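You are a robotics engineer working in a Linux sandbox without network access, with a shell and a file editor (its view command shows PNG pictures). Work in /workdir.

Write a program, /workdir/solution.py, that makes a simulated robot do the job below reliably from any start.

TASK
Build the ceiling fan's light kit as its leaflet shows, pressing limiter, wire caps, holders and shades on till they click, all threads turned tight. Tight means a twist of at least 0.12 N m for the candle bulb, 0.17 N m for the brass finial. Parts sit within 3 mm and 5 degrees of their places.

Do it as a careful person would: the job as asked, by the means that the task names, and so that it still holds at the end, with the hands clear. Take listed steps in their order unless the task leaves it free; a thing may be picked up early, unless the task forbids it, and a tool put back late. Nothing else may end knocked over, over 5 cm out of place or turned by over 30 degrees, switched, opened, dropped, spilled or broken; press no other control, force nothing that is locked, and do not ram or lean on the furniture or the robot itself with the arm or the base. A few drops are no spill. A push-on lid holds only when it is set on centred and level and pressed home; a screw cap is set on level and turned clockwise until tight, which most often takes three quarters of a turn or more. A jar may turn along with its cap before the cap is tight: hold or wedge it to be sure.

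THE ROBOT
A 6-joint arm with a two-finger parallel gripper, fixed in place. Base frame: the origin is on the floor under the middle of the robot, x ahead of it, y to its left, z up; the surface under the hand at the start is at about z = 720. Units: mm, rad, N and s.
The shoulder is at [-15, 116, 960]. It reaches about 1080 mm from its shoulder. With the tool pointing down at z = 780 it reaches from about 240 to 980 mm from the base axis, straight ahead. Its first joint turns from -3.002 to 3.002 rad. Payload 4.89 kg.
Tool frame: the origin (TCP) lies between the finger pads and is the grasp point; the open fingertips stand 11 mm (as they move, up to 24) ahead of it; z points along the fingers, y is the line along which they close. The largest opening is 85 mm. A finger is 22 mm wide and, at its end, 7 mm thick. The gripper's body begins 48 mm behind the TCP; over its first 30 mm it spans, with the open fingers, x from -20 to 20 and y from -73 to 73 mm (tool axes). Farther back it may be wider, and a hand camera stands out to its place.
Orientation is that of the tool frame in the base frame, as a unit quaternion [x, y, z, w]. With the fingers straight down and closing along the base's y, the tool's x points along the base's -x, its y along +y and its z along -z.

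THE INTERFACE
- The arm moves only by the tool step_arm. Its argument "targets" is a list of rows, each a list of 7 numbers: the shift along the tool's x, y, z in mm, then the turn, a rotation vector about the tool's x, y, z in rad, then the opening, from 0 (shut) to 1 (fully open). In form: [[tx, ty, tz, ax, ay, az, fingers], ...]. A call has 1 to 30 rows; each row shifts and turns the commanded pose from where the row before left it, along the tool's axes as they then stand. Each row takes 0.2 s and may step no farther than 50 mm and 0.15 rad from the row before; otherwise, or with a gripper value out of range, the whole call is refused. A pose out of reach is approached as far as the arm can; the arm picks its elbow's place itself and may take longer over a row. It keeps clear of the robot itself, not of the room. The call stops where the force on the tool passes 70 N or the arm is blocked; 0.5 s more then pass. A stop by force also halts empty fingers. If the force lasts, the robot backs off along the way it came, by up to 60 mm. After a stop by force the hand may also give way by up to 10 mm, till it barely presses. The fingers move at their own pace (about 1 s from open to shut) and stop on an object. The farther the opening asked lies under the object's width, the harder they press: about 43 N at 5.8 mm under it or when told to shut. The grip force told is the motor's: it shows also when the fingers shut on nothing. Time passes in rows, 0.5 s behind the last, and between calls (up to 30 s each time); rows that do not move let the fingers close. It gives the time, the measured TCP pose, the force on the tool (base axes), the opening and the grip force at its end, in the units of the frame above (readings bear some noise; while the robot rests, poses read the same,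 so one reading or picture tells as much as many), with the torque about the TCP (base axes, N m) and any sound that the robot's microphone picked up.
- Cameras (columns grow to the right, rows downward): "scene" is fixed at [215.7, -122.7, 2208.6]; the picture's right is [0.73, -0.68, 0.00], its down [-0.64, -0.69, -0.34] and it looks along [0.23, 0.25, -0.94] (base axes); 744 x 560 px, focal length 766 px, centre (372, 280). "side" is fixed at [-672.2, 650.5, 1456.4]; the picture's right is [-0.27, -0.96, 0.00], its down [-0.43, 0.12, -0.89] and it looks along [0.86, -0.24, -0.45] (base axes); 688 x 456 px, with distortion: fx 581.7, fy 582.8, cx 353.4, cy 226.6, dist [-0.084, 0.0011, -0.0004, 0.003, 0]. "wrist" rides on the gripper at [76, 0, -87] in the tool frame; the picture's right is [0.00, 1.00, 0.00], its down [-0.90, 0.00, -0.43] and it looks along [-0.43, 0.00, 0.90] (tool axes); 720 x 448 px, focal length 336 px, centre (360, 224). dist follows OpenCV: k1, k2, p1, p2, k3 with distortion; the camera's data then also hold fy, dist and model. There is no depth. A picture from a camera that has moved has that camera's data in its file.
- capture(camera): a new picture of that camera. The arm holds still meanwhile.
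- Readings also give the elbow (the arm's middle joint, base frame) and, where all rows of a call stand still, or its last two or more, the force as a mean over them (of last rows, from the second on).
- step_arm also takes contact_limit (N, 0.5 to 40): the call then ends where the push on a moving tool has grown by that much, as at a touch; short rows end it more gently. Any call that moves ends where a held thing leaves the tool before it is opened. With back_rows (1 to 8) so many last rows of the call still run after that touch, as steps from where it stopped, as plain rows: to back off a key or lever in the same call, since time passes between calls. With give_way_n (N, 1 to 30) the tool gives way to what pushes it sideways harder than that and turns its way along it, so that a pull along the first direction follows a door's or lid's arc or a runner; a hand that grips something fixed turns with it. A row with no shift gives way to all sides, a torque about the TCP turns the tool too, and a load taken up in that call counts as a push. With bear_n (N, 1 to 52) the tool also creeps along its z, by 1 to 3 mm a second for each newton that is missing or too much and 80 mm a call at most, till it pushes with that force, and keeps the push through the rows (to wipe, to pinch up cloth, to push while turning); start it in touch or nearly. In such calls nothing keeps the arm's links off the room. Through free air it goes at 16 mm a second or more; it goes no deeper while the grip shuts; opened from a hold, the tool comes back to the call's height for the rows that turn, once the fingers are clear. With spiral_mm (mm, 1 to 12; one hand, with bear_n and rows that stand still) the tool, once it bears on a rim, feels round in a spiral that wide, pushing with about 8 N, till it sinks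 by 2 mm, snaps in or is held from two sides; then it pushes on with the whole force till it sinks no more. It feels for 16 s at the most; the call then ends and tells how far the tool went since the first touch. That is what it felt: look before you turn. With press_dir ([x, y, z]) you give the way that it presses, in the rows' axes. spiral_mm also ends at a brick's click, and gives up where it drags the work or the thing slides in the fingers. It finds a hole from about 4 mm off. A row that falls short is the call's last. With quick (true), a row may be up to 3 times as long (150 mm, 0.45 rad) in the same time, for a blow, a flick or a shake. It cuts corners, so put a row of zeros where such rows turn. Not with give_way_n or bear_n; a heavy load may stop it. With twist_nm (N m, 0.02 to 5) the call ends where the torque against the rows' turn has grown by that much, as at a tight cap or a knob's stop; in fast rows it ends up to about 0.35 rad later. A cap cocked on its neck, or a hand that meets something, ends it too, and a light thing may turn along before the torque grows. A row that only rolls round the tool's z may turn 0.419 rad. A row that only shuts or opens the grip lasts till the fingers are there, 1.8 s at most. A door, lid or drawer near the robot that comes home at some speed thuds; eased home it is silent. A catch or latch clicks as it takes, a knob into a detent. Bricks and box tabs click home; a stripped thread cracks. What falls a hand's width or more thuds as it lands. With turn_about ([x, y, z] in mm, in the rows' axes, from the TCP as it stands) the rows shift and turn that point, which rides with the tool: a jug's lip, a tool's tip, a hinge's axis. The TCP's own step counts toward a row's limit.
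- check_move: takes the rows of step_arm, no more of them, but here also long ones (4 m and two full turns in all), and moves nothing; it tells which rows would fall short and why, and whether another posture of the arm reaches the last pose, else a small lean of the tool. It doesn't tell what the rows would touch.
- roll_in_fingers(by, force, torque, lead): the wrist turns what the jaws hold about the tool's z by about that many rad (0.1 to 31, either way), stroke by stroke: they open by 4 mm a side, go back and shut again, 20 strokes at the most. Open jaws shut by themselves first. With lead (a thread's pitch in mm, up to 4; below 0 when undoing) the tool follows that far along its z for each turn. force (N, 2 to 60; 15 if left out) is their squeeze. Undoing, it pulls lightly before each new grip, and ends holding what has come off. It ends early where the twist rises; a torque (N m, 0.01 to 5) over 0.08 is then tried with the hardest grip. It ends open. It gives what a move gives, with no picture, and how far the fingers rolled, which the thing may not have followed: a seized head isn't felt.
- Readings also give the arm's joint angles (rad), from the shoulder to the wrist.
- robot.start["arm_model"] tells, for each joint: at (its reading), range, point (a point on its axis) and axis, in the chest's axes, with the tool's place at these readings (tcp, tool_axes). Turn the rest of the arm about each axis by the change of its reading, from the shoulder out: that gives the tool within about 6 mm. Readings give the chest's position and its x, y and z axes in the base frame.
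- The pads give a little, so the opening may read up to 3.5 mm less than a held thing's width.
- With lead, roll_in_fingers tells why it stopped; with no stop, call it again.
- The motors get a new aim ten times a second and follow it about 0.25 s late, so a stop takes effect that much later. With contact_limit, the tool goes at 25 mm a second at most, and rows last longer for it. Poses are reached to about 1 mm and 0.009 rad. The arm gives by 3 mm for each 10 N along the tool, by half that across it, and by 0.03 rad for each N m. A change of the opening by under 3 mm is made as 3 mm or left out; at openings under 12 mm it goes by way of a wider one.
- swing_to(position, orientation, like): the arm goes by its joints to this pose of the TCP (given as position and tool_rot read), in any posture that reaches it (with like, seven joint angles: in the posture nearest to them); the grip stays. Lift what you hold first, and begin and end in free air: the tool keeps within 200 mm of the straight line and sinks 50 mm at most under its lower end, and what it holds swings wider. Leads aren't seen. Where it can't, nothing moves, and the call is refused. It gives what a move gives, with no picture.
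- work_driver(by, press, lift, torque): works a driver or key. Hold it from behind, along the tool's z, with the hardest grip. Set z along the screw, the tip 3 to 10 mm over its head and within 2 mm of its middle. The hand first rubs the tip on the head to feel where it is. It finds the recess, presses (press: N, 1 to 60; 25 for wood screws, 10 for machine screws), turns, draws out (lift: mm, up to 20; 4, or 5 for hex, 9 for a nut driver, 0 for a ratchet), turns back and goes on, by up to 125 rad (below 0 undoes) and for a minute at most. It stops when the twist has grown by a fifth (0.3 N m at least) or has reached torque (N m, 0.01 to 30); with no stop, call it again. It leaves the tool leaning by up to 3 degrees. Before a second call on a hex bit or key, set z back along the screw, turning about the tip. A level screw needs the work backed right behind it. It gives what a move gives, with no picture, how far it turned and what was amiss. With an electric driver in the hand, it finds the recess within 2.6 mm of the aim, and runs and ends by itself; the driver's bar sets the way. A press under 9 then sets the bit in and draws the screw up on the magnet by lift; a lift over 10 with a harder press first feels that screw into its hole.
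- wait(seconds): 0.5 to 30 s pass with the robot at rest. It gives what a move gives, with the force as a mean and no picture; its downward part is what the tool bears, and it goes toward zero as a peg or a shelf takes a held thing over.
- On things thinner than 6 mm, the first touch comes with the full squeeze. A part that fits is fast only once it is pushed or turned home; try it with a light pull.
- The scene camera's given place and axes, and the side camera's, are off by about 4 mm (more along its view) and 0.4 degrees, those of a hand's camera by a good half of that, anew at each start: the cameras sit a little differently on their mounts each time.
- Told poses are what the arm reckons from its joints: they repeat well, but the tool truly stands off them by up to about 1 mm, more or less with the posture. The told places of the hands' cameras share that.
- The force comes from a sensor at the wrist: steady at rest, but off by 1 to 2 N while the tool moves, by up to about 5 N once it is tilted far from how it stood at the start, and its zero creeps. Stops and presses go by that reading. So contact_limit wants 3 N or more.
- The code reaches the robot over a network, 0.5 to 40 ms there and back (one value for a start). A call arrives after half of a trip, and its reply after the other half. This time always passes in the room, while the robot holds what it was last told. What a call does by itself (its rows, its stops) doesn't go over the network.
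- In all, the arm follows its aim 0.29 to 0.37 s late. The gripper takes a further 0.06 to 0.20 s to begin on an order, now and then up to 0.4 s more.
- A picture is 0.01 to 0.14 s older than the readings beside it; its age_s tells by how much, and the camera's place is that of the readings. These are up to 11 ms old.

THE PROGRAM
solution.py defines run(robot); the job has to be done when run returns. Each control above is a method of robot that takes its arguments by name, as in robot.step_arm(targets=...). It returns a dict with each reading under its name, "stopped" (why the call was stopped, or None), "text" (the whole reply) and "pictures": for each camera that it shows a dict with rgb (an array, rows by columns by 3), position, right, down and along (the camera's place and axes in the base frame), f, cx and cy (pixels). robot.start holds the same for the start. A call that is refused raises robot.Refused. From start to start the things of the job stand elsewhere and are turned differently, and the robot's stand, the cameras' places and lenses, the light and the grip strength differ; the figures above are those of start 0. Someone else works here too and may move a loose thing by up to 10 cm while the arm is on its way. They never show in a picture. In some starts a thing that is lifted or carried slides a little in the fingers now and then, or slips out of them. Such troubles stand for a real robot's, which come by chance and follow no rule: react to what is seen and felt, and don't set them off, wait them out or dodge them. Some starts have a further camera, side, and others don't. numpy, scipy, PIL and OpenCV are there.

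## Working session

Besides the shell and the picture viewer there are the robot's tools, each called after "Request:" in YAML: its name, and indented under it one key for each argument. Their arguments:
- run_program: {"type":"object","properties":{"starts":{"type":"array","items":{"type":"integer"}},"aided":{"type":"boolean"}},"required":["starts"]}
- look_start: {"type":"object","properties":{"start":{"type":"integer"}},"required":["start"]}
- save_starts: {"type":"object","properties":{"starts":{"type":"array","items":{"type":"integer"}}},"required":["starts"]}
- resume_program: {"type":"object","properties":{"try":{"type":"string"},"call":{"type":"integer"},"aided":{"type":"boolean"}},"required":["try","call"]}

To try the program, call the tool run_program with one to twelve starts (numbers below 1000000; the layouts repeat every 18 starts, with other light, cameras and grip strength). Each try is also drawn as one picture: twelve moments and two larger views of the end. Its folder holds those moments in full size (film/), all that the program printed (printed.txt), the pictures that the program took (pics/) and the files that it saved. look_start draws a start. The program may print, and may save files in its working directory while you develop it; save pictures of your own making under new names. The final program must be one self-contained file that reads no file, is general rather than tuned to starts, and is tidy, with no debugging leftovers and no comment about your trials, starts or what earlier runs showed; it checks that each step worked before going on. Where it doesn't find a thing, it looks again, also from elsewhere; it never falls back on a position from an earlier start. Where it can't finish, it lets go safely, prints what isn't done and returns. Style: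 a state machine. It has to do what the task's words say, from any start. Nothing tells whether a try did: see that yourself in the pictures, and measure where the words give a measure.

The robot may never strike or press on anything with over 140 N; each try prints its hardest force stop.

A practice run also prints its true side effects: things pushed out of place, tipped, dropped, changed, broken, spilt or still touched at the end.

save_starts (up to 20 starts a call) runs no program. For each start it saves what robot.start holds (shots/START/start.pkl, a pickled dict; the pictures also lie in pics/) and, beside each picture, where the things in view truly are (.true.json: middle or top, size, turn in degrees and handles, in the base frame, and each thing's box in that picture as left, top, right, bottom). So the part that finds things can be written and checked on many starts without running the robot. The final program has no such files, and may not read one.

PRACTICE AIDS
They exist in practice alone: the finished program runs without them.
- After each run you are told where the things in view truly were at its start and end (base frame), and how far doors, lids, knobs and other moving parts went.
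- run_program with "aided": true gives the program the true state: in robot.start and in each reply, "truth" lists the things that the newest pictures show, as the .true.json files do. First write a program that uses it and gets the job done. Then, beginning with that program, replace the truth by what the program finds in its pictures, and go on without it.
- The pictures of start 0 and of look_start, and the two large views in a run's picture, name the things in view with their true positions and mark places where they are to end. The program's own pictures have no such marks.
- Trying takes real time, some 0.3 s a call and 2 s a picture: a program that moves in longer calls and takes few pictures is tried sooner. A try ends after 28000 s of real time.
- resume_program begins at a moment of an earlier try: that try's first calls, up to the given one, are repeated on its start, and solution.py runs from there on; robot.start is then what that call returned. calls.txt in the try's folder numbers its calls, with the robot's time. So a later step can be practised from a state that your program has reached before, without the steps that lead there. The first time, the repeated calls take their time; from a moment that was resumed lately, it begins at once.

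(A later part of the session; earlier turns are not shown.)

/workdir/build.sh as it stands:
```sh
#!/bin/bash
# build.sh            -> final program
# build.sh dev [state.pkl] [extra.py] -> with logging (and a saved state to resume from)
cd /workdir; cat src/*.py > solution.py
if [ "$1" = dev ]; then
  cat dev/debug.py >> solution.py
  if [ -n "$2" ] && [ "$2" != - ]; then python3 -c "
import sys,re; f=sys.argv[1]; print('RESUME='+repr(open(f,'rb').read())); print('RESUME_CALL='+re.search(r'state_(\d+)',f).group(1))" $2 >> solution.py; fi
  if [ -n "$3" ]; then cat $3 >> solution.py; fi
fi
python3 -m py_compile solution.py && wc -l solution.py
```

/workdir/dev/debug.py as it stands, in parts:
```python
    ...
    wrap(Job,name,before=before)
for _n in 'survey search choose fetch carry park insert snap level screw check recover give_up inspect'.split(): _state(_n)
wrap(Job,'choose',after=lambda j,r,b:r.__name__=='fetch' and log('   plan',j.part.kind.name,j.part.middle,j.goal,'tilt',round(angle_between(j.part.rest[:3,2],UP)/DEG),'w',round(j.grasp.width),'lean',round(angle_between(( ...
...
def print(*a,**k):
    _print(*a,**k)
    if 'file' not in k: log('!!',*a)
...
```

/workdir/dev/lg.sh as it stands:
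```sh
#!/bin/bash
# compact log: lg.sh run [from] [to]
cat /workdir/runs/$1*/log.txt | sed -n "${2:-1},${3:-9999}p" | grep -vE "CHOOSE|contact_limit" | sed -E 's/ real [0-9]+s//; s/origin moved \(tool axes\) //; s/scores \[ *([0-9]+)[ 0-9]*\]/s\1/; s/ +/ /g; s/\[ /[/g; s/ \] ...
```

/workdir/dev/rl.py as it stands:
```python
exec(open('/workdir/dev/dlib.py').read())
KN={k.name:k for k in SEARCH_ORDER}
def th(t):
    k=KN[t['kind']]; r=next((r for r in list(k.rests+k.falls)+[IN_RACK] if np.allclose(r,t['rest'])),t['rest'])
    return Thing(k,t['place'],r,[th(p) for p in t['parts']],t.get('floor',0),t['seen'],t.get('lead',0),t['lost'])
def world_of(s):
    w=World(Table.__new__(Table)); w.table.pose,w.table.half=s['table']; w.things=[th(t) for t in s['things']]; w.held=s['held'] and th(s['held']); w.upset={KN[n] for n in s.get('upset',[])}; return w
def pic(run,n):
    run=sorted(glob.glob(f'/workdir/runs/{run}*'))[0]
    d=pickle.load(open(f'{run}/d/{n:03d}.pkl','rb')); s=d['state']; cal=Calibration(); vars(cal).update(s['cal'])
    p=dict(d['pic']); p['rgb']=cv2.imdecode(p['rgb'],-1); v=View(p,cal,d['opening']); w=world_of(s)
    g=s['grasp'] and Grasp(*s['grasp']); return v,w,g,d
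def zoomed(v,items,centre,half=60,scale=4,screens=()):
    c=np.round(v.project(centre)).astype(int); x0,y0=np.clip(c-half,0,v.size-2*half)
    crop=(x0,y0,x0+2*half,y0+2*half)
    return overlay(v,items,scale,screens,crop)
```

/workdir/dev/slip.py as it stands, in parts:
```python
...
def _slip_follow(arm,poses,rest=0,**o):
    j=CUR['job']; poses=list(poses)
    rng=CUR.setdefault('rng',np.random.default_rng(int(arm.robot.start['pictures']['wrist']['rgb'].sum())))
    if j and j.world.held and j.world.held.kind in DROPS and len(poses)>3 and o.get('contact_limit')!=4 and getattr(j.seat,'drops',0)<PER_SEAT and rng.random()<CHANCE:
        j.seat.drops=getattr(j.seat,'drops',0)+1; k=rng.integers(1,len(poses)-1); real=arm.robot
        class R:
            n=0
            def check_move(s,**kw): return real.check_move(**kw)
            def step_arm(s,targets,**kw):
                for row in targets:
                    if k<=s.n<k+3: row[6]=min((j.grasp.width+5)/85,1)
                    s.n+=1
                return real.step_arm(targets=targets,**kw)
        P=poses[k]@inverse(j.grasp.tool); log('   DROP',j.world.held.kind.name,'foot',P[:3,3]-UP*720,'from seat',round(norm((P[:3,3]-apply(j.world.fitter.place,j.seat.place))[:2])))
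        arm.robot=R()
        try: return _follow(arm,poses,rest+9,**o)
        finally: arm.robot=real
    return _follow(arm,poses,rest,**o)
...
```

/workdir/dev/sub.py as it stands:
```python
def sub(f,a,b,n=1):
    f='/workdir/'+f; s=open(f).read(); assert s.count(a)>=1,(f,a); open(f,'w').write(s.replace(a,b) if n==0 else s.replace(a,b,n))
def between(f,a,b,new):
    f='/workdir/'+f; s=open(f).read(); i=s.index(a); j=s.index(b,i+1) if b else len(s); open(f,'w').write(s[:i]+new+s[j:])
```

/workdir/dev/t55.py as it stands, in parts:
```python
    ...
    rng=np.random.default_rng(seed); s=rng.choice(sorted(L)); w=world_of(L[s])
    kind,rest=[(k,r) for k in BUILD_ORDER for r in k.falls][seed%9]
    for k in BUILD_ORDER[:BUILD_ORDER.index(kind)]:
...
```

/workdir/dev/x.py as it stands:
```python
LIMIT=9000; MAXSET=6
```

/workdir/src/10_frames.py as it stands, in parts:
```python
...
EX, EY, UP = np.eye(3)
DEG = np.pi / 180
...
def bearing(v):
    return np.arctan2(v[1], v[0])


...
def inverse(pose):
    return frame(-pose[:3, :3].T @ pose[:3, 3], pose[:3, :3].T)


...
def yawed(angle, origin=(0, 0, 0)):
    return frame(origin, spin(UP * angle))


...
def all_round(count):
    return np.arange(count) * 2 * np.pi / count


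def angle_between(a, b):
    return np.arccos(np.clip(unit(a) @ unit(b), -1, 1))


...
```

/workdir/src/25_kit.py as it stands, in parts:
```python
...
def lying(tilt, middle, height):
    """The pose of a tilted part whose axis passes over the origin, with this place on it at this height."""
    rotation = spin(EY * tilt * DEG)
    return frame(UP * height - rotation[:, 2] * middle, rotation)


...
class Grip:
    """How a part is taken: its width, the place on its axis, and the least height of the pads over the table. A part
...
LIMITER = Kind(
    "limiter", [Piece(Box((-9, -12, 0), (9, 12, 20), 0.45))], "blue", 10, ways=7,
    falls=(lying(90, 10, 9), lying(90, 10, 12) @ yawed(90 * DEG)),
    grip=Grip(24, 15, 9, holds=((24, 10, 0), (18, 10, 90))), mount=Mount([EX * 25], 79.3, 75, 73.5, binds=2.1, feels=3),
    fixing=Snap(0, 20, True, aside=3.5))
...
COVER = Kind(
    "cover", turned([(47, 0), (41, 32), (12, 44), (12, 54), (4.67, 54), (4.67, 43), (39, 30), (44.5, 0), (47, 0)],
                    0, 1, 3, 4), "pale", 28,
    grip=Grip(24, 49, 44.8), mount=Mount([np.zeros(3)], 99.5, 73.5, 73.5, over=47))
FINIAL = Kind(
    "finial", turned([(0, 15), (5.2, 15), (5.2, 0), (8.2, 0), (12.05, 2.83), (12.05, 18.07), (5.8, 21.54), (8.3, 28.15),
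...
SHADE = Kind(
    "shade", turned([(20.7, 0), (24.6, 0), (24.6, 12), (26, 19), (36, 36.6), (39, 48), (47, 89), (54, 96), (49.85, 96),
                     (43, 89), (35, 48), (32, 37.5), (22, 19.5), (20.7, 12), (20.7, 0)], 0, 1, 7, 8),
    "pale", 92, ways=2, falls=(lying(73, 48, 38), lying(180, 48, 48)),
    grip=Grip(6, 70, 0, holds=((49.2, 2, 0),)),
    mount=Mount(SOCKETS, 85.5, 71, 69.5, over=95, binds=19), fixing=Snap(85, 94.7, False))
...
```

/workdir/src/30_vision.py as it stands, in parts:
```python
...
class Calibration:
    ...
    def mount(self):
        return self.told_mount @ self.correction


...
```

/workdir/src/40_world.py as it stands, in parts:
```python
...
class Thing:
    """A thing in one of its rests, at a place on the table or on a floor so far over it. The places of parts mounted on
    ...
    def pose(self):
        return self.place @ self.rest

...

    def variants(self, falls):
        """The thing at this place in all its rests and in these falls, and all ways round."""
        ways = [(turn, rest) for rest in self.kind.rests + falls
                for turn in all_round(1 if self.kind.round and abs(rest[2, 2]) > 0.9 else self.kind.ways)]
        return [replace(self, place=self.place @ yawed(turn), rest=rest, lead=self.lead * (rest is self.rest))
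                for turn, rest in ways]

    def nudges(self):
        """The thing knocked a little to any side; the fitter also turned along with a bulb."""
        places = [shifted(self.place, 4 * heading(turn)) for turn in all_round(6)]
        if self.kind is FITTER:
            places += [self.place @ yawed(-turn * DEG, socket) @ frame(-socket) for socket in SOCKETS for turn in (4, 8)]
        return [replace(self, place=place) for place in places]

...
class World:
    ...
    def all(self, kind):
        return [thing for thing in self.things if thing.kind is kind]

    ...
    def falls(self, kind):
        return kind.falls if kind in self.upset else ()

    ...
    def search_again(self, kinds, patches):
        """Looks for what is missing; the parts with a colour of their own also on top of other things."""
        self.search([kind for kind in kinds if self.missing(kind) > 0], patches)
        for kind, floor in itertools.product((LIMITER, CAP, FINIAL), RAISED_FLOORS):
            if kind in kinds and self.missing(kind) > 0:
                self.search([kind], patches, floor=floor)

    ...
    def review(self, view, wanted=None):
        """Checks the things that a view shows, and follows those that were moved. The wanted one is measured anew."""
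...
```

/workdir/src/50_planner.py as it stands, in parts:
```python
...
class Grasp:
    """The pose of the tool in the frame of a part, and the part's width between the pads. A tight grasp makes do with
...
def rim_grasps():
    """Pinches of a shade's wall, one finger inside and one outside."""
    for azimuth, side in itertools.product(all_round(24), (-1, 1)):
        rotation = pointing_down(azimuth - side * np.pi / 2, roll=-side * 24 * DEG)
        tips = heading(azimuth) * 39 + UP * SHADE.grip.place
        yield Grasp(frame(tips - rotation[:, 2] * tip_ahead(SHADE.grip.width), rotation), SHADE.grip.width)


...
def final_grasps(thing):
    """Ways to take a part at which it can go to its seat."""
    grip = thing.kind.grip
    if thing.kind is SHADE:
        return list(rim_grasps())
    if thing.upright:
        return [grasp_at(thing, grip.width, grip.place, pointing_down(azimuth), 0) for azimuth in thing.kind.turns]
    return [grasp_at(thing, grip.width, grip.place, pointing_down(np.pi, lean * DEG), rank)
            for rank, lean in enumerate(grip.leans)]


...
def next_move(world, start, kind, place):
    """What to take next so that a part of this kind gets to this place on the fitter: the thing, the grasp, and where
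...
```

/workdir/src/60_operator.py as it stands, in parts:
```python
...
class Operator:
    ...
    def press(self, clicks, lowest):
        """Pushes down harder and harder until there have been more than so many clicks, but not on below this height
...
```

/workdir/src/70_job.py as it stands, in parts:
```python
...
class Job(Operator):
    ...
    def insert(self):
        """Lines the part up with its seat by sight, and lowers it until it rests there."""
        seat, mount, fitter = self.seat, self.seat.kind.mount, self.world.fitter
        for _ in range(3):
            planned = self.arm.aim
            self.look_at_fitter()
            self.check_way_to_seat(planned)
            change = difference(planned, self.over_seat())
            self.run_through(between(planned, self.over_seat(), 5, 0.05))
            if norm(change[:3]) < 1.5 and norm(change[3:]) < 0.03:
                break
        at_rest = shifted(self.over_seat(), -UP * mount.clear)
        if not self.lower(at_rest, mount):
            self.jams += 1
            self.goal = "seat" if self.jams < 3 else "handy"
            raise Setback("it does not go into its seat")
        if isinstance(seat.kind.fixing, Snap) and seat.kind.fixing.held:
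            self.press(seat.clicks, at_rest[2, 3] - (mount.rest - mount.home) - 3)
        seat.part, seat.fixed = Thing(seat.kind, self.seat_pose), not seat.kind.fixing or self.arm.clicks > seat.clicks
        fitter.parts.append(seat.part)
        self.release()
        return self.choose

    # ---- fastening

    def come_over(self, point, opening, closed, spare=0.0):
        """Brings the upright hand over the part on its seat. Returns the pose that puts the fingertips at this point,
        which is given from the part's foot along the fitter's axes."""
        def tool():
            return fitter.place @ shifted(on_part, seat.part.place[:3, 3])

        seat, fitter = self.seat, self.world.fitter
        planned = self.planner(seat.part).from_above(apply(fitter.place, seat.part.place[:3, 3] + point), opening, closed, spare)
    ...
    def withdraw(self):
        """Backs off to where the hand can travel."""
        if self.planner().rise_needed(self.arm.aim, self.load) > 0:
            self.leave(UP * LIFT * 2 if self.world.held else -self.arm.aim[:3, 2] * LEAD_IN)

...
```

View /workdir/v/m.png

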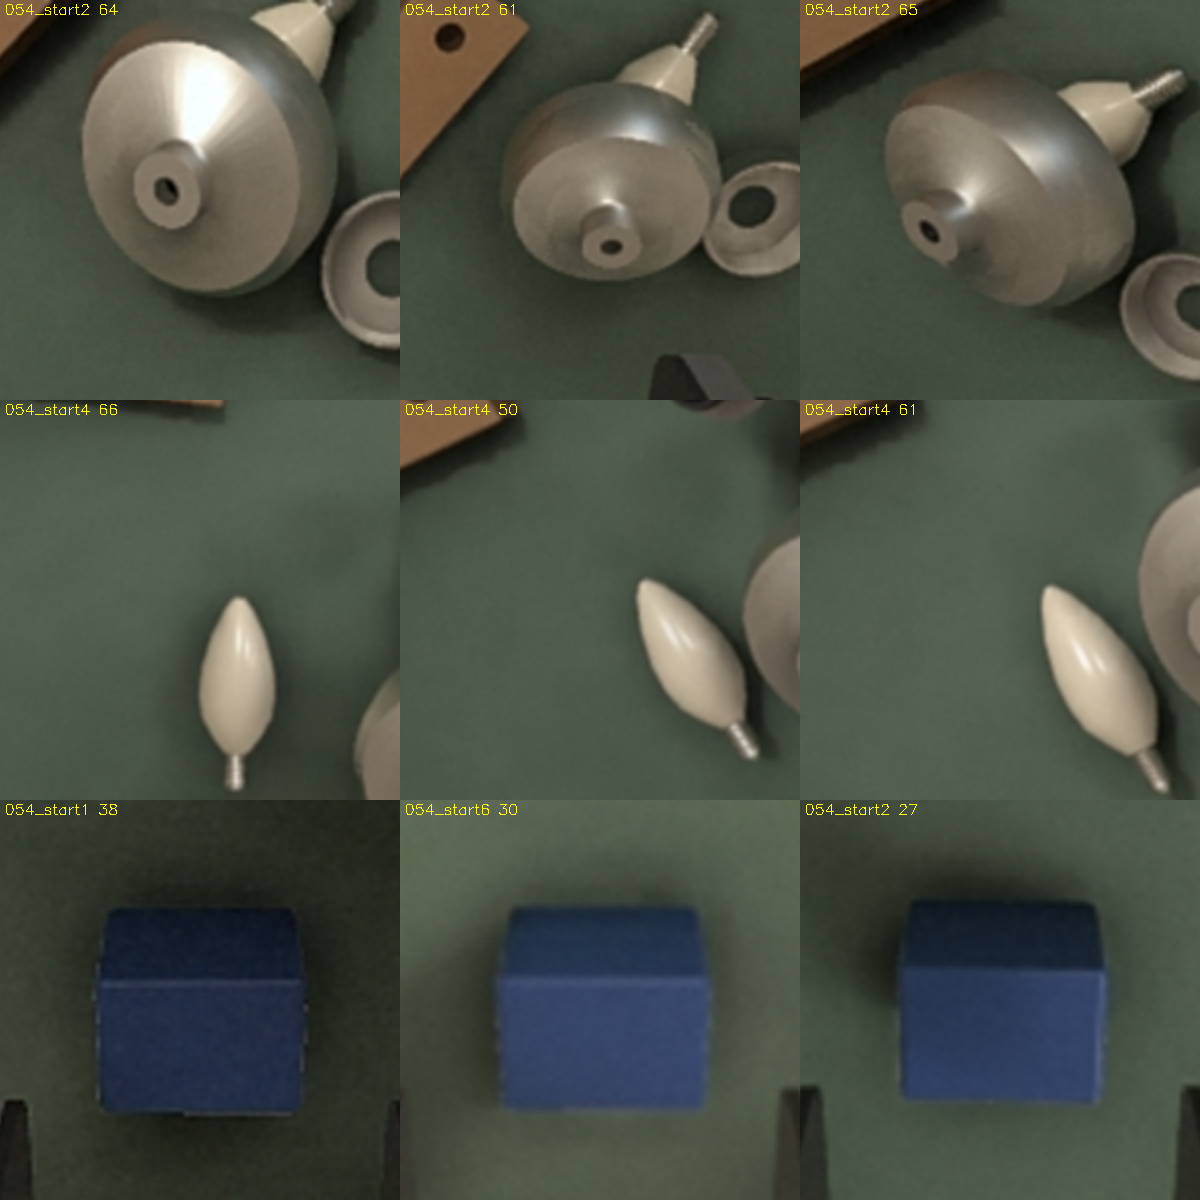

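```bash
cd /workdir && cat > /tmp/e.py <<'E'
exec(open('dev/sub.py').read())
f='src/25_kit.py'
sub(f,'falls=(lying(90, 10, 9), lying(90, 10, 12) @ yawed(90 * DEG)),','falls=(lying(90, 10, 9), lying(90, 10, 12) @ yawed(90 * DEG), lying(180, 10, 10)),')
sub(f,'''0, 1, 3, 4), "pale", 28,
    grip=Grip(24, 49, 44.8), mount''','''0, 1, 3, 4),
    "pale", 28, ways=10, falls=(lying(11, 27, 35.5), lying(21, 27, 42)),
    grip=Grip(24, 49, 44.8, holds=((24, 54, 0),)), mount''')
f='src/40_world.py'
between(f,'    def variants(self, falls):','    def nudges(','''    def variants(self, falls):
        """The thing at this place in all its rests and in these falls, and all ways round. The ends of the limiter
        look alike, so it keeps the ones that it is taken to have."""
        found = [replace(self, place=self.place @ yawed(turn), rest=rest, lead=self.lead * (rest is self.rest))
                 for rest in self.kind.rests + falls
                 for turn in all_round(1 if self.kind.round and abs(rest[2, 2]) > 0.99 else self.kind.ways)]
        return [other for other in found if self.kind is not LIMITER or other.pose[:3, 2] @ self.pose[:3, 2] > -0.5]

''')
f='src/70_job.py'
sub(f,'''            self.press(seat.clicks, at_rest[2, 3] - (mount.rest - mount.home) - 3)
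''','''            clicked = self.press(seat.clicks, at_rest[2, 3] - (mount.rest - mount.home) - 3)
            if not clicked and seat.kind is LIMITER and LIMITER in self.world.upset:
                return self.turn_over
''')
sub(f,'''    # ---- fastening
''','''    def turn_over(self):
        """Takes a limiter that has tumbled and does not click to be upside down, and out of its seat again."""
        part = self.world.held
        part.rest, self.goal = LIMITER.falls[-1], "handy"
        self.grasp = self.taken = Grasp(inverse(part.rest) @ self.grasp.tool, self.grasp.width)
        self.withdraw()
        return self.park

    # ---- fastening
''')
E
python3 /tmp/e.py; cat > /tmp/t.py <<'E'
exec(open('/workdir/dev/rl.py').read())
np.set_printoptions(precision=1,suppress=True)
P=[]
for n in range(53,68):
    v,w,g,d=pic('054_start2',n); w.upset.add(COVER); T0=time.time(); p=w.review(v); w.search_again([COVER],[p])
    print(n,round(time.time()-T0,1),[(t.middle,round(angle_between(t.rest[:3,2],UP)/DEG),round(angle_between(t.pose[:3,2],UP)/DEG),round(bearing(t.pose[:3,2])/DEG),round(t.lead,2)) for t in w.all(COVER) if not t.lost])
    c=[t for t in w.all(COVER) if not t.lost]
    if c and n in(54,64):
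        try: t,g,goal=next_move(w,v.tool,COVER,np.zeros(3)); print('  ',t.kind.name,goal,g.width,angle_between((t.pose@g.tool)[:3,2],-UP)/DEG,g.tool[:3,3])
        except Setback as e: print(e)
E
python3 /tmp/t.py; sed -i 's/\[seed%9\]/[seed%12]/' dev/t55.py; for k in 0 12 24 36; do python3 dev/t55.py $((k+2)) $((k+3)); python3 dev/t55.py $((k+4)) $((k+6)); done; grep -n "plan limiter" runs/054_start1/log.txt; ls runs/054_start1/state_1[01]*
```

```text
53 1.6 []
54 2.0 []
55 1.7 [(array([756. ,  41.4, 763.1]), 21, 21, -39, np.float64(0.03))]
56 0.8 []
57 0.9 [(array([759.7,  42.5, 763. ]), 21, 21, -38, 0.2)]
58 0.8 []
59 0.8 []
60 0.9 [(array([757.6,  40.1, 762.9]), 21, 21, -37, 0.2)]
61 0.7 [(array([750.2,  38.3, 763. ]), 21, 21, -145, np.float64(0.07))]
62 1.1 []
63 1.8 []
64 1.1 [(array([760.2,  38.3, 763.1]), 21, 21, -37, 0.2)]
no cover can be taken
65 0.8 [(array([760. ,  39.9, 762.9]), 21, 21, -39, 0.2)]
66 1.7 []
67 0.8 []
2 limiter 1 s [h iter 180>90 w24 lean 42>-48] [h iter 90>0 w24 lean 42>-48] seat
4 cover 0 s [h over 11>0 w24 lean -3>8] seat
5 cover 1 s [h over 21>0 w24 lean 21>0] seat
14 limiter 1 s [h iter 180>90 w24 lean 42>-48] [h iter 90>0 w24 lean 42>-48] seat
16 cover 2 s SETBACK
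17 cover 1 s [h over 21>0 w24 lean 21>0] seat
26 limiter 2 s [a bulb 95>95 w34 lean 0>0] [h iter 180>90 w24 lean 42>-48] [h iter 90>0 w24 lean 42>-48] seat
28 cover 0 s [h over 11>0 w24 lean 19>8] seat
29 cover 1 s [h over 21>0 w24 lean -13>8] seat
38 limiter 2 s [h iter 180>90 w24 lean 42>-48] [h iter 90>0 w24 lean 42>-48] seat
40 cover 0 s [h over 11>0 w24 lean 19>8] seat
41 cover 1 s [h over 21>0 w24 lean 21>0] seat
5:[134s c98 p32]    plan limiter [638.5 -23.4 730.4] handy tilt 0 w 18 lean 14
21:[179s c119 p36]    plan limiter [ 682.5 -133.4  730.5] seat tilt 0 w 24 lean 0
runs/054_start1/state_113.pkl
runs/054_start1/state_118.pkl
```

```bash
cd /workdir && cat > /tmp/e.py <<'E'
exec(open('dev/sub.py').read())
sub('src/25_kit.py','grip=Grip(24, 49, 44.8, holds=((24, 54, 0),)), mount','grip=Grip(24, 49, 44.8), mount')
sub('src/50_planner.py','''    if thing.kind is SHADE:
        yield from rim_grasps()
''','''    if thing.kind in (COVER, SHADE):
        yield from final_grasps(Thing(thing.kind, thing.place))
''')
E
python3 /tmp/e.py; sed -i 's/range(53,68)/(57,64)/; s/in(54,64)/in(57,64)/' /tmp/t.py; python3 /tmp/t.py; for k in 0 12 24 36; do python3 dev/t55.py $((k+4)) $((k+6)); done
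```

```text
57 0.9 [(array([759.7,  42.5, 763. ]), 21, 21, -38, 0.2)]
   cover handy 24 21.029683104035758 [ 0.   0.  68.9]
64 1.1 [(array([760.2,  38.3, 763.1]), 21, 21, -37, 0.2)]
no cover can be taken
4 cover 0 s [h over 11>0 w24 lean -11>0] seat
5 cover 0 s [h over 21>0 w24 lean 21>0] seat
16 cover 0 s SETBACK
17 cover 0 s [h over 21>0 w24 lean 21>0] seat
28 cover 0 s [h over 11>0 w24 lean 11>0] seat
29 cover 0 s [h over 21>0 w24 lean -21>0] seat
40 cover 0 s [h over 11>0 w24 lean 11>0] seat
41 cover 0 s [h over 21>0 w24 lean 21>0] seat
```

```bash
cd /workdir; sed -i "s/insert snap level/insert turn_over snap level/" dev/debug.py; (echo "DROPS=KEEP=(LIMITER,HOLDER,BULB,SHADE); PER_SEAT=1"; sed 's/rng.random()<CHANCE/rng.random()<(0.6 if j.seat.kind is LIMITER else 0.22)/' dev/slip.py) > /tmp/x.py; ./build.sh dev - /tmp/x.py
```

```text
2396 solution.py
```

Request:
run_program:
  starts: [1,5,6,9,10,11,12,13]
  aided: false

```text
start 1: the program ran to its end; ended at 1550 s after 781 calls; force stops 0; side effects: none; picture: runs/055_start1/film.png
truly, at the start (base frame, mm): fan light fitter middle [602.0, 127.0, 791.0], turned -43.0 degrees; hub cover middle [861.0, -58.0, 747.0], turned -45.0 degrees; shade holder middle [619.0, -102.0, 730.0], turned -61.0 degrees; candle bulb middle [775.0, -23.0, 736.0], turned -122.0 degrees; glass shade middle [410.0, 512.0, 768.0], turned 180.0 degrees; shade holder middle [943.0, -165.0, 730.0], turned 133.0 degrees; candle bulb middle [889.0, 43.0, 738.0], turned -145.0 degrees; glass shade middle [481.0, 314.0, 768.0], turned 47.0 degrees; shade holder middle [727.0, -202.0, 730.0], turned -20.0 degrees; candle bulb middle [822.0, 111.0, 738.0], turned 56.0 degrees; glass shade middle [371.0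, 170.0, 768.0], turned -45.0 degrees; shade holder middle [986.0, -260.0, 730.0], turned 129.0 degrees; candle bulb middle [970.0, 79.0, 738.0], turned 140.0 degrees; glass shade middle [239.0, 334.0, 768.0], turned -149.0 degrees; wire cap middle [745.0, 73.0, 727.0], turned 3.0 degrees; wire cap middle [734.0, 181.0, 727.0], turned 34.0 degrees
truly, at the end (base frame, mm): fan light fitter middle [602.0, 134.0, 791.0], turned -47.0 degrees; hub cover middle [861.0, -58.0, 747.0], turned -45.0 degrees; shade holder middle [714.0, 131.0, 796.0], turned -27.0 degrees; candle bulb middle [599.0, 23.0, 848.0], turned -135.0 degrees; glass shade middle [490.0, 138.0, 838.0], turned 49.0 degrees; shade holder middle [599.0, 22.0, 796.0], turned -148.0 degrees; candle bulb middle [606.0, 246.0, 848.0], turned 66.0 degrees; glass shade middle [714.0, 131.0, 838.0], turned 64.0 degrees; shade holder middle [606.0, 246.0, 796.0], turned -163.0 degrees; candle bulb middle [714.0, 131.0, 848.0], turned -53.0 degrees; glass shade middle [606.0, 246.0, 838.0], turned -42.0 degrees; shade holder middle [490.0, 138.0, 796.0], turned -162.0 degrees; candle bulb middle [490.0, 138.0, 848.0], turned -61.0 degrees; glass shade middle [599.0, 23.0, 838.0], turned 107.0 degrees; wire cap middle [745.0, 73.0, 727.0], turned 3.0 degrees; wire cap middle [734.0, 181.0, 727.0], turned 34.0 degrees
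holder: the part slipped out of the fingers
holder: the part slipped out of the fingers
bulb: the part slipped out of the fingers
bulb: the part slipped out of the fingers
The light kit is built.

start 5: the program ran to its end; ended at 2155 s after 1152 calls; force stops 0; side effects: none; picture: runs/055_start5/film.png
truly, at the start (base frame, mm): fan light fitter middle [548.0, 281.0, 791.0], turned 57.0 degrees; hub cover middle [809.0, 106.0, 747.0], turned -51.0 degrees; shade holder middle [378.0, 155.0, 730.0], turned -54.0 degrees; candle bulb middle [410.0, 72.0, 738.0], turned -133.0 degrees; glass shade middle [205.0, 598.0, 768.0], turned -128.0 degrees; shade holder middle [528.0, 10.0, 730.0], turned -72.0 degrees; candle bulb middle [732.0, 201.0, 738.0], turned 42.0 degrees; glass shade middle [363.0, 536.0, 768.0], turned 113.0 degrees; shade holder middle [597.0, -73.0, 730.0], turned 114.0 degrees; candle bulb middle [687.0, -142.0, 738.0], turned 63.0 degrees; glass shade middle [300.0, 322.0, 768.0], turned -42.0 degrees; shade holder middle [871.0, -48.0, 730.0], turned -129.0 degrees; candle bulb middle [754.0, -215.0, 738.0], turned -174.0 degrees; glass shade middle [179.0, 415.0, 768.0], turned -111.0 degrees; wire cap middle [415.0, 451.0, 727.0], turned 131.0 degrees; wire cap middle [438.0, 402.0, 727.0], turned -71.0 degrees
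truly, at the end (base frame, mm): fan light fitter middle [569.0, 284.0, 791.0], turned 60.0 degrees; hub cover middle [809.0, 106.0, 747.0], turned -51.0 degrees; shade holder middle [673.0, 312.0, 818.0], turned 74.0 degrees; candle bulb middle [460.0, 256.0, 848.0], turned -57.0 degrees; glass shade middle [213.0, 466.0, 768.0], turned -12.0 degrees; shade holder middle [541.0, 393.0, 796.0], turned -135.0 degrees; candle bulb middle [677.0, 312.0, 848.0], turned 69.0 degrees; glass shade middle [541.0, 393.0, 838.0], turned -93.0 degrees; shade holder middle [597.0, 176.0, 796.0], turned 156.0 degrees; candle bulb middle [541.0, 393.0, 848.0], turned 164.0 degrees; glass shade middle [460.0, 256.0, 838.0], turned -41.0 degrees; shade holder middle [460.0, 256.0, 796.0], turned 170.0 degrees; candle bulb middle [597.0, 176.0, 848.0], turned -126.0 degrees; glass shade middle [597.0, 176.0, 838.0], turned 2.0 degrees; wire cap middle [415.0, 451.0, 727.0], turned 131.0 degrees; wire cap middle [438.0, 402.0, 727.0], turned -71.0 degrees
limiter: the part slipped out of the fingers
holder: the part slipped out of the fingers
holder: the fitter is not where it was
holder: the part slipped out of the fingers
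shade: it does not go into its seat
shade: it does not go into its seat
shade: it does not go into its seat
shade: the part slipped out of the fingers
shade: it does not go into its seat
shade: it does not go into its seat
shade: it does not go into its seat
shade: it does not go into its seat
shade: it does not go into its seat
shade: the part slipped out of the fingers
The light kit is built.

start 6: the program ran to its end; ended at 2608 s after 1212 calls; force stops 0; side effects: none; picture: runs/055_start6/film.png
truly, at the start (base frame, mm): fan light fitter middle [588.0, 208.0, 791.0], turned -48.0 degrees; hub cover middle [885.0, 99.0, 747.0], turned -139.0 degrees; shade holder middle [801.0, 45.0, 730.0], turned 47.0 degrees; candle bulb middle [905.0, -5.0, 738.0], turned 45.0 degrees; glass shade middle [383.0, 520.0, 768.0], turned -53.0 degrees; shade holder middle [607.0, 15.0, 730.0], turned -50.0 degrees; candle bulb middle [811.0, 217.0, 738.0], turned -36.0 degrees; glass shade middle [532.0, 435.0, 768.0], turned 26.0 degrees; shade holder middle [930.0, -119.0, 730.0], turned -156.0 degrees; candle bulb middle [730.0, -93.0, 738.0], turned -29.0 degrees; glass shade middle [366.0, 278.0, 768.0], turned -34.0 degrees; shade holder middle [815.0, -208.0, 730.0], turned 142.0 degrees; candle bulb middle [895.0, -263.0, 738.0], turned 119.0 degrees; glass shade middle [200.0, 409.0, 768.0], turned -44.0 degrees; wire cap middle [698.0, 85.0, 727.0], turned -66.0 degrees; wire cap middle [755.0, 309.0, 727.0], turned 141.0 degrees
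truly, at the end (base frame, mm): fan light fitter middle [590.0, 211.0, 791.0], turned -49.0 degrees; hub cover middle [885.0, 99.0, 747.0], turned -139.0 degrees; shade holder middle [768.0, 131.0, 749.0], turned 136.0 degrees; candle bulb middle [478.0, 219.0, 848.0], turned 162.0 degrees; glass shade middle [582.0, 99.0, 838.0], turned -153.0 degrees; shade holder middle [604.0, 57.0, 749.0], turned -67.0 degrees; candle bulb middle [701.0, 203.0, 848.0], turned -57.0 degrees; glass shade middle [701.0, 203.0, 838.0], turned 34.0 degrees; shade holder middle [930.0, -119.0, 730.0], turned -156.0 degrees; candle bulb middle [582.0, 99.0, 848.0], turned -167.0 degrees; glass shade middle [597.0, 323.0, 838.0], turned -49.0 degrees; shade holder middle [815.0, -208.0, 730.0], turned 142.0 degrees; candle bulb middle [597.0, 323.0, 848.0], turned -175.0 degrees; glass shade middle [478.0, 219.0, 838.0], turned -79.0 degrees; wire cap middle [698.0, 85.0, 727.0], turned -66.0 degrees; wire cap middle [755.0, 309.0, 727.0], turned 141.0 degrees
limiter: the part slipped out of the fingers
holder: the part slipped out of the fingers
holder: the part slipped out of the fingers
bulb: the part slipped out of the fingers
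The light kit is built.

start 9: the program ran to its end; ended at 2537 s after 1398 calls; force stops 0; side effects: none; picture: runs/055_start9/film.png
truly, at the start (base frame, mm): fan light fitter middle [629.0, 276.0, 791.0], turned -45.0 degrees; hub cover middle [901.0, 103.0, 747.0], turned -47.0 degrees; shade holder middle [658.0, 92.0, 730.0], turned -45.0 degrees; candle bulb middle [1083.0, -41.0, 738.0], turned -99.0 degrees; glass shade middle [442.0, 621.0, 768.0], turned 37.0 degrees; shade holder middle [737.0, -18.0, 730.0], turned 136.0 degrees; candle bulb middle [944.0, -4.0, 738.0], turned 45.0 degrees; glass shade middle [534.0, 472.0, 768.0], turned -152.0 degrees; shade holder middle [823.0, -104.0, 730.0], turned 169.0 degrees; candle bulb middle [577.0, 124.0, 738.0], turned -18.0 degrees; glass shade middle [415.0, 369.0, 768.0], turned -48.0 degrees; shade holder middle [947.0, -165.0, 730.0], turned 153.0 degrees; candle bulb middle [812.0, 245.0, 738.0], turned 75.0 degrees; glass shade middle [299.0, 515.0, 768.0], turned -61.0 degrees; wire cap middle [706.0, 391.0, 727.0], turned -74.0 degrees; wire cap middle [684.0, 445.0, 727.0], turned 29.0 degrees
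truly, at the end (base frame, mm): fan light fitter middle [625.0, 274.0, 791.0], turned -56.0 degrees; hub cover middle [901.0, 103.0, 747.0], turned -47.0 degrees; shade holder middle [735.0, 253.0, 796.0], turned 13.0 degrees; candle bulb middle [515.0, 295.0, 848.0], turned -147.0 degrees; glass shade middle [646.0, 384.0, 838.0], turned 78.0 degrees; shade holder middle [646.0, 384.0, 796.0], turned -83.0 degrees; candle bulb middle [604.0, 164.0, 848.0], turned -100.0 degrees; glass shade middle [735.0, 253.0, 838.0], turned 27.0 degrees; shade holder middle [606.0, 163.0, 809.0], turned -50.0 degrees; candle bulb middle [735.0, 253.0, 848.0], turned -25.0 degrees; glass shade middle [515.0, 295.0, 838.0], turned -74.0 degrees; shade holder middle [515.0, 295.0, 796.0], turned -177.0 degrees; candle bulb middle [646.0, 384.0, 848.0], turned -111.0 degrees; glass shade middle [617.0, 157.0, 849.0], turned -89.0 degrees; wire cap middle [706.0, 391.0, 727.0], turned -74.0 degrees; wire cap middle [737.0, 449.0, 727.0], turned 30.0 degrees
limiter: the part slipped out of the fingers
holder: the part slipped out of the fingers
holder: the part slipped out of the fingers
bulb: the part slipped out of the fingers
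bulb: the part slipped out of the fingers
bulb: the part slipped out of the fingers
shade: the part slipped out of the fingers
shade: it does not go into its seat
shade: it does not go into its seat
shade: it does not go into its seat
shade: the part slipped out of the fingers
shade: it is not to be seen on its seat
shade: it did not click
shade: it is not to be seen on its seat
shade: it did not click
shade: it is not to be seen on its seat
shade: the part slipped out of the fingers
The light kit is built.

start 10: the program ran to its end; ended at 2363 s after 1229 calls; force stops 0; side effects: lk holder2 on the floor; picture: runs/055_start10/film.png
truly, at the start (base frame, mm): fan light fitter middle [603.0, 123.0, 791.0], turned -131.0 degrees; hub cover middle [938.0, 25.0, 747.0], turned -48.0 degrees; shade holder middle [646.0, -52.0, 730.0], turned -131.0 degrees; candle bulb middle [922.0, -169.0, 738.0], turned -91.0 degrees; glass shade middle [242.0, 492.0, 768.0], turned -133.0 degrees; shade holder middle [704.0, -121.0, 730.0], turned -38.0 degrees; candle bulb middle [819.0, 175.0, 738.0], turned -171.0 degrees; glass shade middle [576.0, 391.0, 768.0], turned -142.0 degrees; shade holder middle [1000.0, -280.0, 730.0], turned -54.0 degrees; candle bulb middle [852.0, -279.0, 738.0], turned 44.0 degrees; glass shade middle [439.0, 221.0, 768.0], turned -50.0 degrees; shade holder middle [782.0, 72.0, 730.0], turned -90.0 degrees; candle bulb middle [776.0, -202.0, 738.0], turned -90.0 degrees; glass shade middle [318.0, 359.0, 768.0], turned -21.0 degrees; wire cap middle [334.0, 198.0, 727.0], turned -4.0 degrees; wire cap middle [665.0, 303.0, 727.0], turned 86.0 degrees
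truly, at the end (base frame, mm): fan light fitter middle [606.0, 134.0, 791.0], turned -135.0 degrees; hub cover middle [620.0, 579.0, 747.0], turned 1.0 degrees; shade holder middle [718.0, 133.0, 796.0], turned -58.0 degrees; candle bulb middle [494.0, 135.0, 848.0], turned -111.0 degrees; glass shade middle [494.0, 135.0, 838.0], turned 103.0 degrees; shade holder middle [605.0, 22.0, 796.0], turned 89.0 degrees; candle bulb middle [605.0, 22.0, 848.0], turned -68.0 degrees; glass shade middle [607.0, 246.0, 838.0], turned -152.0 degrees; shade holder middle [616.0, -293.0, 10.0], turned -160.0 degrees; candle bulb middle [607.0, 246.0, 848.0], turned -119.0 degrees; glass shade middle [718.0, 133.0, 838.0], turned -174.0 degrees; shade holder middle [607.0, 246.0, 796.0], turned 57.0 degrees; candle bulb middle [718.0, 133.0, 848.0], turned -72.0 degrees; glass shade middle [605.0, 22.0, 838.0], turned -53.0 degrees; wire cap middle [334.0, 198.0, 727.0], turned -4.0 degrees; wire cap middle [665.0, 303.0, 727.0], turned 86.0 degrees
limiter: the part slipped out of the fingers
holder: the part slipped out of the fingers
holder: the part slipped out of the fingers
bulb: it does not go into its seat
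bulb: it does not go into its seat
bulb: it does not go into its seat
bulb: it does not go into its seat
bulb: it does not go into its seat
bulb: the part slipped out of the fingers
bulb: it does not sit at its place
bulb: it does not go into its seat
bulb: it does not go into its seat
bulb: it does not go into its seat
bulb: the part slipped out of the fingers
bulb: it does not sit at its place
shade: the fingers did not close on the shade
The light kit is built.

start 11: the program ran to its end; ended at 2587 s after 1321 calls; force stops 0; side effects: none; picture: runs/055_start11/film.png
truly, at the start (base frame, mm): fan light fitter middle [559.0, 205.0, 791.0], turned -45.0 degrees; hub cover middle [826.0, 48.0, 747.0], turned -45.0 degrees; shade holder middle [493.0, 23.0, 730.0], turned -54.0 degrees; candle bulb middle [872.0, -96.0, 736.0], turned -7.0 degrees; glass shade middle [279.0, 651.0, 768.0], turned -114.0 degrees; shade holder middle [616.0, 6.0, 730.0], turned -50.0 degrees; candle bulb middle [659.0, 100.0, 736.0], turned 171.0 degrees; glass shade middle [505.0, 494.0, 768.0], turned -73.0 degrees; shade holder middle [649.0, -101.0, 730.0], turned 54.0 degrees; candle bulb middle [972.0, 80.0, 738.0], turned 90.0 degrees; glass shade middle [409.0, 334.0, 768.0], turned -46.0 degrees; shade holder middle [881.0, -191.0, 730.0], turned -64.0 degrees; candle bulb middle [770.0, 211.0, 738.0], turned -138.0 degrees; glass shade middle [245.0, 442.0, 768.0], turned 62.0 degrees; wire cap middle [668.0, 353.0, 727.0], turned -84.0 degrees; wire cap middle [731.0, 268.0, 727.0], turned 97.0 degrees
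truly, at the end (base frame, mm): fan light fitter middle [561.0, 210.0, 791.0], turned -48.0 degrees; hub cover middle [826.0, 48.0, 747.0], turned -45.0 degrees; shade holder middle [124.0, 697.0, 730.0], turned -28.0 degrees; candle bulb middle [673.0, 205.0, 848.0], turned 46.0 degrees; glass shade middle [555.0, 98.0, 838.0], turned -146.0 degrees; shade holder middle [762.0, 90.0, 748.0], turned -47.0 degrees; candle bulb middle [566.0, 322.0, 848.0], turned -166.0 degrees; glass shade middle [449.0, 216.0, 838.0], turned -28.0 degrees; shade holder middle [847.0, 173.0, 748.0], turned -135.0 degrees; candle bulb middle [449.0, 216.0, 848.0], turned -66.0 degrees; glass shade middle [673.0, 205.0, 838.0], turned 68.0 degrees; shade holder middle [881.0, -191.0, 730.0], turned -64.0 degrees; candle bulb middle [555.0, 98.0, 848.0], turned -92.0 degrees; glass shade middle [566.0, 322.0, 838.0], turned -46.0 degrees; wire cap middle [668.0, 353.0, 727.0], turned -84.0 degrees; wire cap middle [731.0, 268.0, 727.0], turned 97.0 degrees
limiter: the part slipped out of the fingers
holder: the part slipped out of the fingers
bulb: the part slipped out of the fingers
bulb: the part slipped out of the fingers
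bulb: it does not sit at its place
shade: the part slipped out of the fingers
shade: the part slipped out of the fingers
shade: the part slipped out of the fingers
shade: the fingers did not close on the shade
shade: the part slipped out of the fingers
The light kit is built.

start 12: the program ran to its end; ended at 1575 s after 816 calls; force stops 0; side effects: none; picture: runs/055_start12/film.png
truly, at the start (base frame, mm): fan light fitter middle [594.0, 311.0, 791.0], turned -45.0 degrees; hub cover middle [909.0, 350.0, 747.0], turned -153.0 degrees; shade holder middle [630.0, 111.0, 730.0], turned -46.0 degrees; candle bulb middle [907.0, -79.0, 738.0], turned 95.0 degrees; glass shade middle [470.0, 744.0, 768.0], turned 131.0 degrees; shade holder middle [697.0, 25.0, 730.0], turned 48.0 degrees; candle bulb middle [698.0, 400.0, 738.0], turned -50.0 degrees; glass shade middle [487.0, 536.0, 768.0], turned -125.0 degrees; shade holder middle [794.0, -38.0, 730.0], turned -124.0 degrees; candle bulb middle [844.0, 258.0, 738.0], turned -32.0 degrees; glass shade middle [390.0, 366.0, 768.0], turned 156.0 degrees; shade holder middle [1055.0, 56.0, 730.0], turned -165.0 degrees; candle bulb middle [983.0, 198.0, 738.0], turned 139.0 degrees; glass shade middle [260.0, 675.0, 768.0], turned -53.0 degrees; wire cap middle [441.0, 458.0, 727.0], turned -41.0 degrees; wire cap middle [573.0, 138.0, 727.0], turned 118.0 degrees
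truly, at the end (base frame, mm): fan light fitter middle [593.0, 314.0, 791.0], turned -53.0 degrees; hub cover middle [910.0, 356.0, 747.0], turned -156.0 degrees; shade holder middle [704.0, 298.0, 796.0], turned 22.0 degrees; candle bulb middle [578.0, 203.0, 848.0], turned -114.0 degrees; glass shade middle [578.0, 203.0, 838.0], turned 53.0 degrees; shade holder middle [609.0, 425.0, 796.0], turned -52.0 degrees; candle bulb middle [609.0, 425.0, 848.0], turned 6.0 degrees; glass shade middle [609.0, 425.0, 838.0], turned -123.0 degrees; shade holder middle [578.0, 203.0, 796.0], turned -112.0 degrees; candle bulb middle [483.0, 330.0, 848.0], turned -51.0 degrees; glass shade middle [704.0, 298.0, 838.0], turned 178.0 degrees; shade holder middle [483.0, 330.0, 796.0], turned 171.0 degrees; candle bulb middle [704.0, 298.0, 848.0], turned -44.0 degrees; glass shade middle [483.0, 330.0, 838.0], turned 163.0 degrees; wire cap middle [441.0, 458.0, 727.0], turned -41.0 degrees; wire cap middle [573.0, 138.0, 727.0], turned 118.0 degrees
limiter: the part slipped out of the fingers
holder: the part slipped out of the fingers
bulb: the part slipped out of the fingers
bulb: the part slipped out of the fingers
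bulb: the part slipped out of the fingers
The light kit is built.

start 13: the program ran to its end; ended at 2430 s after 1176 calls; force stops 0; side effects: none; picture: runs/055_start13/film.png
truly, at the start (base frame, mm): fan light fitter middle [670.0, 200.0, 791.0], turned 124.0 degrees; hub cover middle [925.0, 14.0, 747.0], turned -44.0 degrees; shade holder middle [699.0, -37.0, 730.0], turned -55.0 degrees; candle bulb middle [886.0, 101.0, 736.0], turned 47.0 degrees; glass shade middle [486.0, 527.0, 768.0], turned -129.0 degrees; shade holder middle [744.0, -113.0, 730.0], turned -121.0 degrees; candle bulb middle [769.0, 14.0, 771.0], turned -88.0 degrees; glass shade middle [568.0, 409.0, 768.0], turned -33.0 degrees; shade holder middle [820.0, -170.0, 730.0], turned -175.0 degrees; candle bulb middle [1095.0, 77.0, 738.0], turned 113.0 degrees; glass shade middle [427.0, 237.0, 768.0], turned -48.0 degrees; shade holder middle [940.0, -239.0, 730.0], turned -77.0 degrees; candle bulb middle [972.0, 111.0, 738.0], turned -93.0 degrees; glass shade middle [305.0, 481.0, 768.0], turned -169.0 degrees; wire cap middle [828.0, 242.0, 727.0], turned -138.0 degrees; wire cap middle [446.0, 368.0, 727.0], turned -111.0 degrees
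truly, at the end (base frame, mm): fan light fitter middle [670.0, 202.0, 791.0], turned 124.0 degrees; hub cover middle [925.0, 14.0, 747.0], turned -44.0 degrees; shade holder middle [780.0, 180.0, 796.0], turned 28.0 degrees; candle bulb middle [648.0, 92.0, 848.0], turned 66.0 degrees; glass shade middle [693.0, 312.0, 838.0], turned 127.0 degrees; shade holder middle [503.0, 702.0, 749.0], turned 70.0 degrees; candle bulb middle [780.0, 180.0, 848.0], turned 69.0 degrees; glass shade middle [780.0, 180.0, 838.0], turned 15.0 degrees; shade holder middle [864.0, -160.0, 730.0], turned 149.0 degrees; candle bulb middle [561.0, 224.0, 848.0], turned -162.0 degrees; glass shade middle [561.0, 224.0, 838.0], turned -24.0 degrees; shade holder middle [940.0, -239.0, 730.0], turned -77.0 degrees; candle bulb middle [693.0, 312.0, 848.0], turned -115.0 degrees; glass shade middle [648.0, 92.0, 838.0], turned 148.0 degrees; wire cap middle [828.0, 242.0, 727.0], turned -138.0 degrees; wire cap middle [406.0, 444.0, 727.0], turned -112.0 degrees
limiter: the part slipped out of the fingers
holder: the part slipped out of the fingers
bulb: the part slipped out of the fingers
bulb: the part slipped out of the fingers
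bulb: the part slipped out of the fingers
shade: the part slipped out of the fingers
The light kit is built.
```

```bash
cd /workdir; for s in 5 6 9 10 11 12 13; do echo == $s $(grep -c TURN_OVER runs/055_start$s/log.txt) $(grep "GIVE UP" runs/055_start$s/log.txt | sed 's/GIVE UP (skipping)//' | tr '\n' ' '); done; W=130 dev/lg.sh 055_start6 | sed -n '/DROP holder/,/GIVE UP/p' | grep -E "DROP|plan|!!|feel|saw holder|other holder" | head -50
```

```text
== 5 0 [706s c461 p96] holder [1888s c981 p175] shade
== 6 0 [594s c327 p68] holder [833s c426 p93] holder [1172s c581 p122] holder [1454s c706 p147] holder
== 9 1 [999s c663 p128] holder [2399s c1312 p234] shade
== 10 0 [880s c496 p105] holder
== 11 0 [631s c351 p79] holder [792s c433 p105] holder [944s c512 p130] holder [1199s c661 p178] holder
== 12 0
== 13 0 [496s c279 p64] holder [681s c354 p89] holder [1030s c543 p126] holder
c140 p32 DROP holder foot [607.5 14.7 70.5] from seat 210
c142 p32 !! holder: the part slipped out of the fingers
c145 p33 other holder moved [606.9 14.4 730.8] [599.9 16.9 730.8] score 0.56 n356
c145 p33 plan holder [802.3 45.2 730.4] seat tilt 0 w 58 lean 0
c148 p34 saw holder [-0.2 -0.2 0.4 0.2 -0.2 0.8] score 0.60 n134 
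c152 p35 saw holder [1.4 0.3 -2. 0.1 0.2 1.] score 0.68 n220 
c154 p35 plan holder [930.5 -118.9 730.9] seat tilt 0 w 58 lean 0
c157 p36 saw holder [0.7 -0.2 -1.8 0.1 0.1 -0.4] score 0.68 n199 
c157 p36 plan holder [816. -208.1 730.8] seat tilt 0 w 58 lean 0
c160 p37 saw holder [1.3 -0.8 -1.8 0.2 0 -2.9] score 0.71 n204 
c160 p37 plan holder [599.9 16.9 730.8] handy tilt 180 w 58 lean 49
c163 p38 saw holder [0.4 0.2 -0.2 0 0.2 1.7] score 0.75 n111 
c167 p39 saw holder [-0.1 0.1 -1.9 -0.1 -0.1 5.5] score 0.68 n208 
c170 p39 feel short 1.0 F [-1.9, -0.2, 0.2]
c180 p40 feel short 0.6 F [-1.6, -0.4, 2.5]
c183 p40 plan holder [618.2 26. 750.1] handy tilt 91 w 58 lean 59
c188 p41 saw holder LOST score 0.34 n129 
c196 p43 other holder moved [618.2 26. 750.1] [619.8 20.5 750.1] score 0.34 n129
c196 p43 plan holder [619.8 20.5 750.1] handy tilt 91 w 58 lean 51
c199 p44 saw holder [-0.2 3.1 0 0.4 -1. 1.7] score 0.43 n185 
c203 p45 saw holder [0 0. -1.4 0. -0.1 0.3] score 0.42 n319 
c206 p45 feel short 0.7 F [-1.9, -0.2, -0.1]
c216 p46 feel short 3.2 F [-0.8, 1.0, 1.7]
c219 p46 plan holder [618.2 26. 730.8] seat tilt 0 w 58 lean 0
c222 p47 saw holder [0 0.6 -0.8 -0.2 0 -2.7] score 0.60 n132 
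c222 p47 plan holder [618.2 26.6 730.] handy tilt 180 w 58 lean 49
c225 p48 saw holder [-0.6 0.2 0.7 0.1 0.2 -0.2] score 0.75 n111 
c229 p49 saw holder [0 -0.2 -1.8 0 0 4.2] score 0.70 n204 
c232 p49 feel short 0.2 F [-1.4, -0.5, -0.4]
c242 p50 feel short 0.6 F [-1.7, -0.4, 0.5]
c245 p50 plan holder [618.2 26. 750.1] handy tilt 91 w 58 lean 59
c250 p51 saw holder LOST score 0.12 n185 
c263 p54 other holder moved [618.2 26. 750.1] [604.4 59.2 750.1] score 0.12 n185
c263 p54 plan holder [803.5 45.1 728.8] handy tilt 180 w 58 lean 49
c266 p55 saw holder [-0.8 0 1.6 0. -0.1 -4.5] score 0.71 n112 
c270 p56 saw holder [-0.3 0.1 -1.6 -0.1 0 -3.1] score 0.74 n203 
c273 p56 feel short 0.2 F [-0.4, 1.3, 1.2]
c282 p57 feel short 0.6 F [-1.3, -1.1, 2.4]
c285 p57 plan holder [766. 133.1 750.1] handy tilt 91 w 58 lean 51
c289 p58 saw holder [0.7 -2.1 -0.2 0 0. -178.9] score 0.40 n128 
c289 p58 plan holder [766.7 131. 749.9] handy tilt 91 w 58 lean 35
c292 p59 saw holder [-0.9 -1.4 -1.3 1.2 1.2 179.4] score 0.43 n165 
c292 p59 plan holder [766.2 130. 748.6] handy tilt 91 w 58 lean 50
c295 p60 saw holder LOST score 0.32 n185 
c300 p61 other holder moved [766.2 130. 748.6] [765.2 131.1 750.1] score 0.32 n185
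c300 p61 plan holder [765.2 131.1 750.1] handy tilt 91 w 58 lean 35
c305 p62 saw holder [0.4 -1.5 -1.5 -1.1 -1.1 -179.7] score 0.45 n165 
c305 p62 plan holder [766. 130.1 748.6] handy tilt 91 w 58 lean 50
c308 p63 saw holder LOST score 0.32 n185 
c313 p64 other holder moved [766. 130.1 748.6] [765.9 131.1 750.1] score 0.32 n185
```

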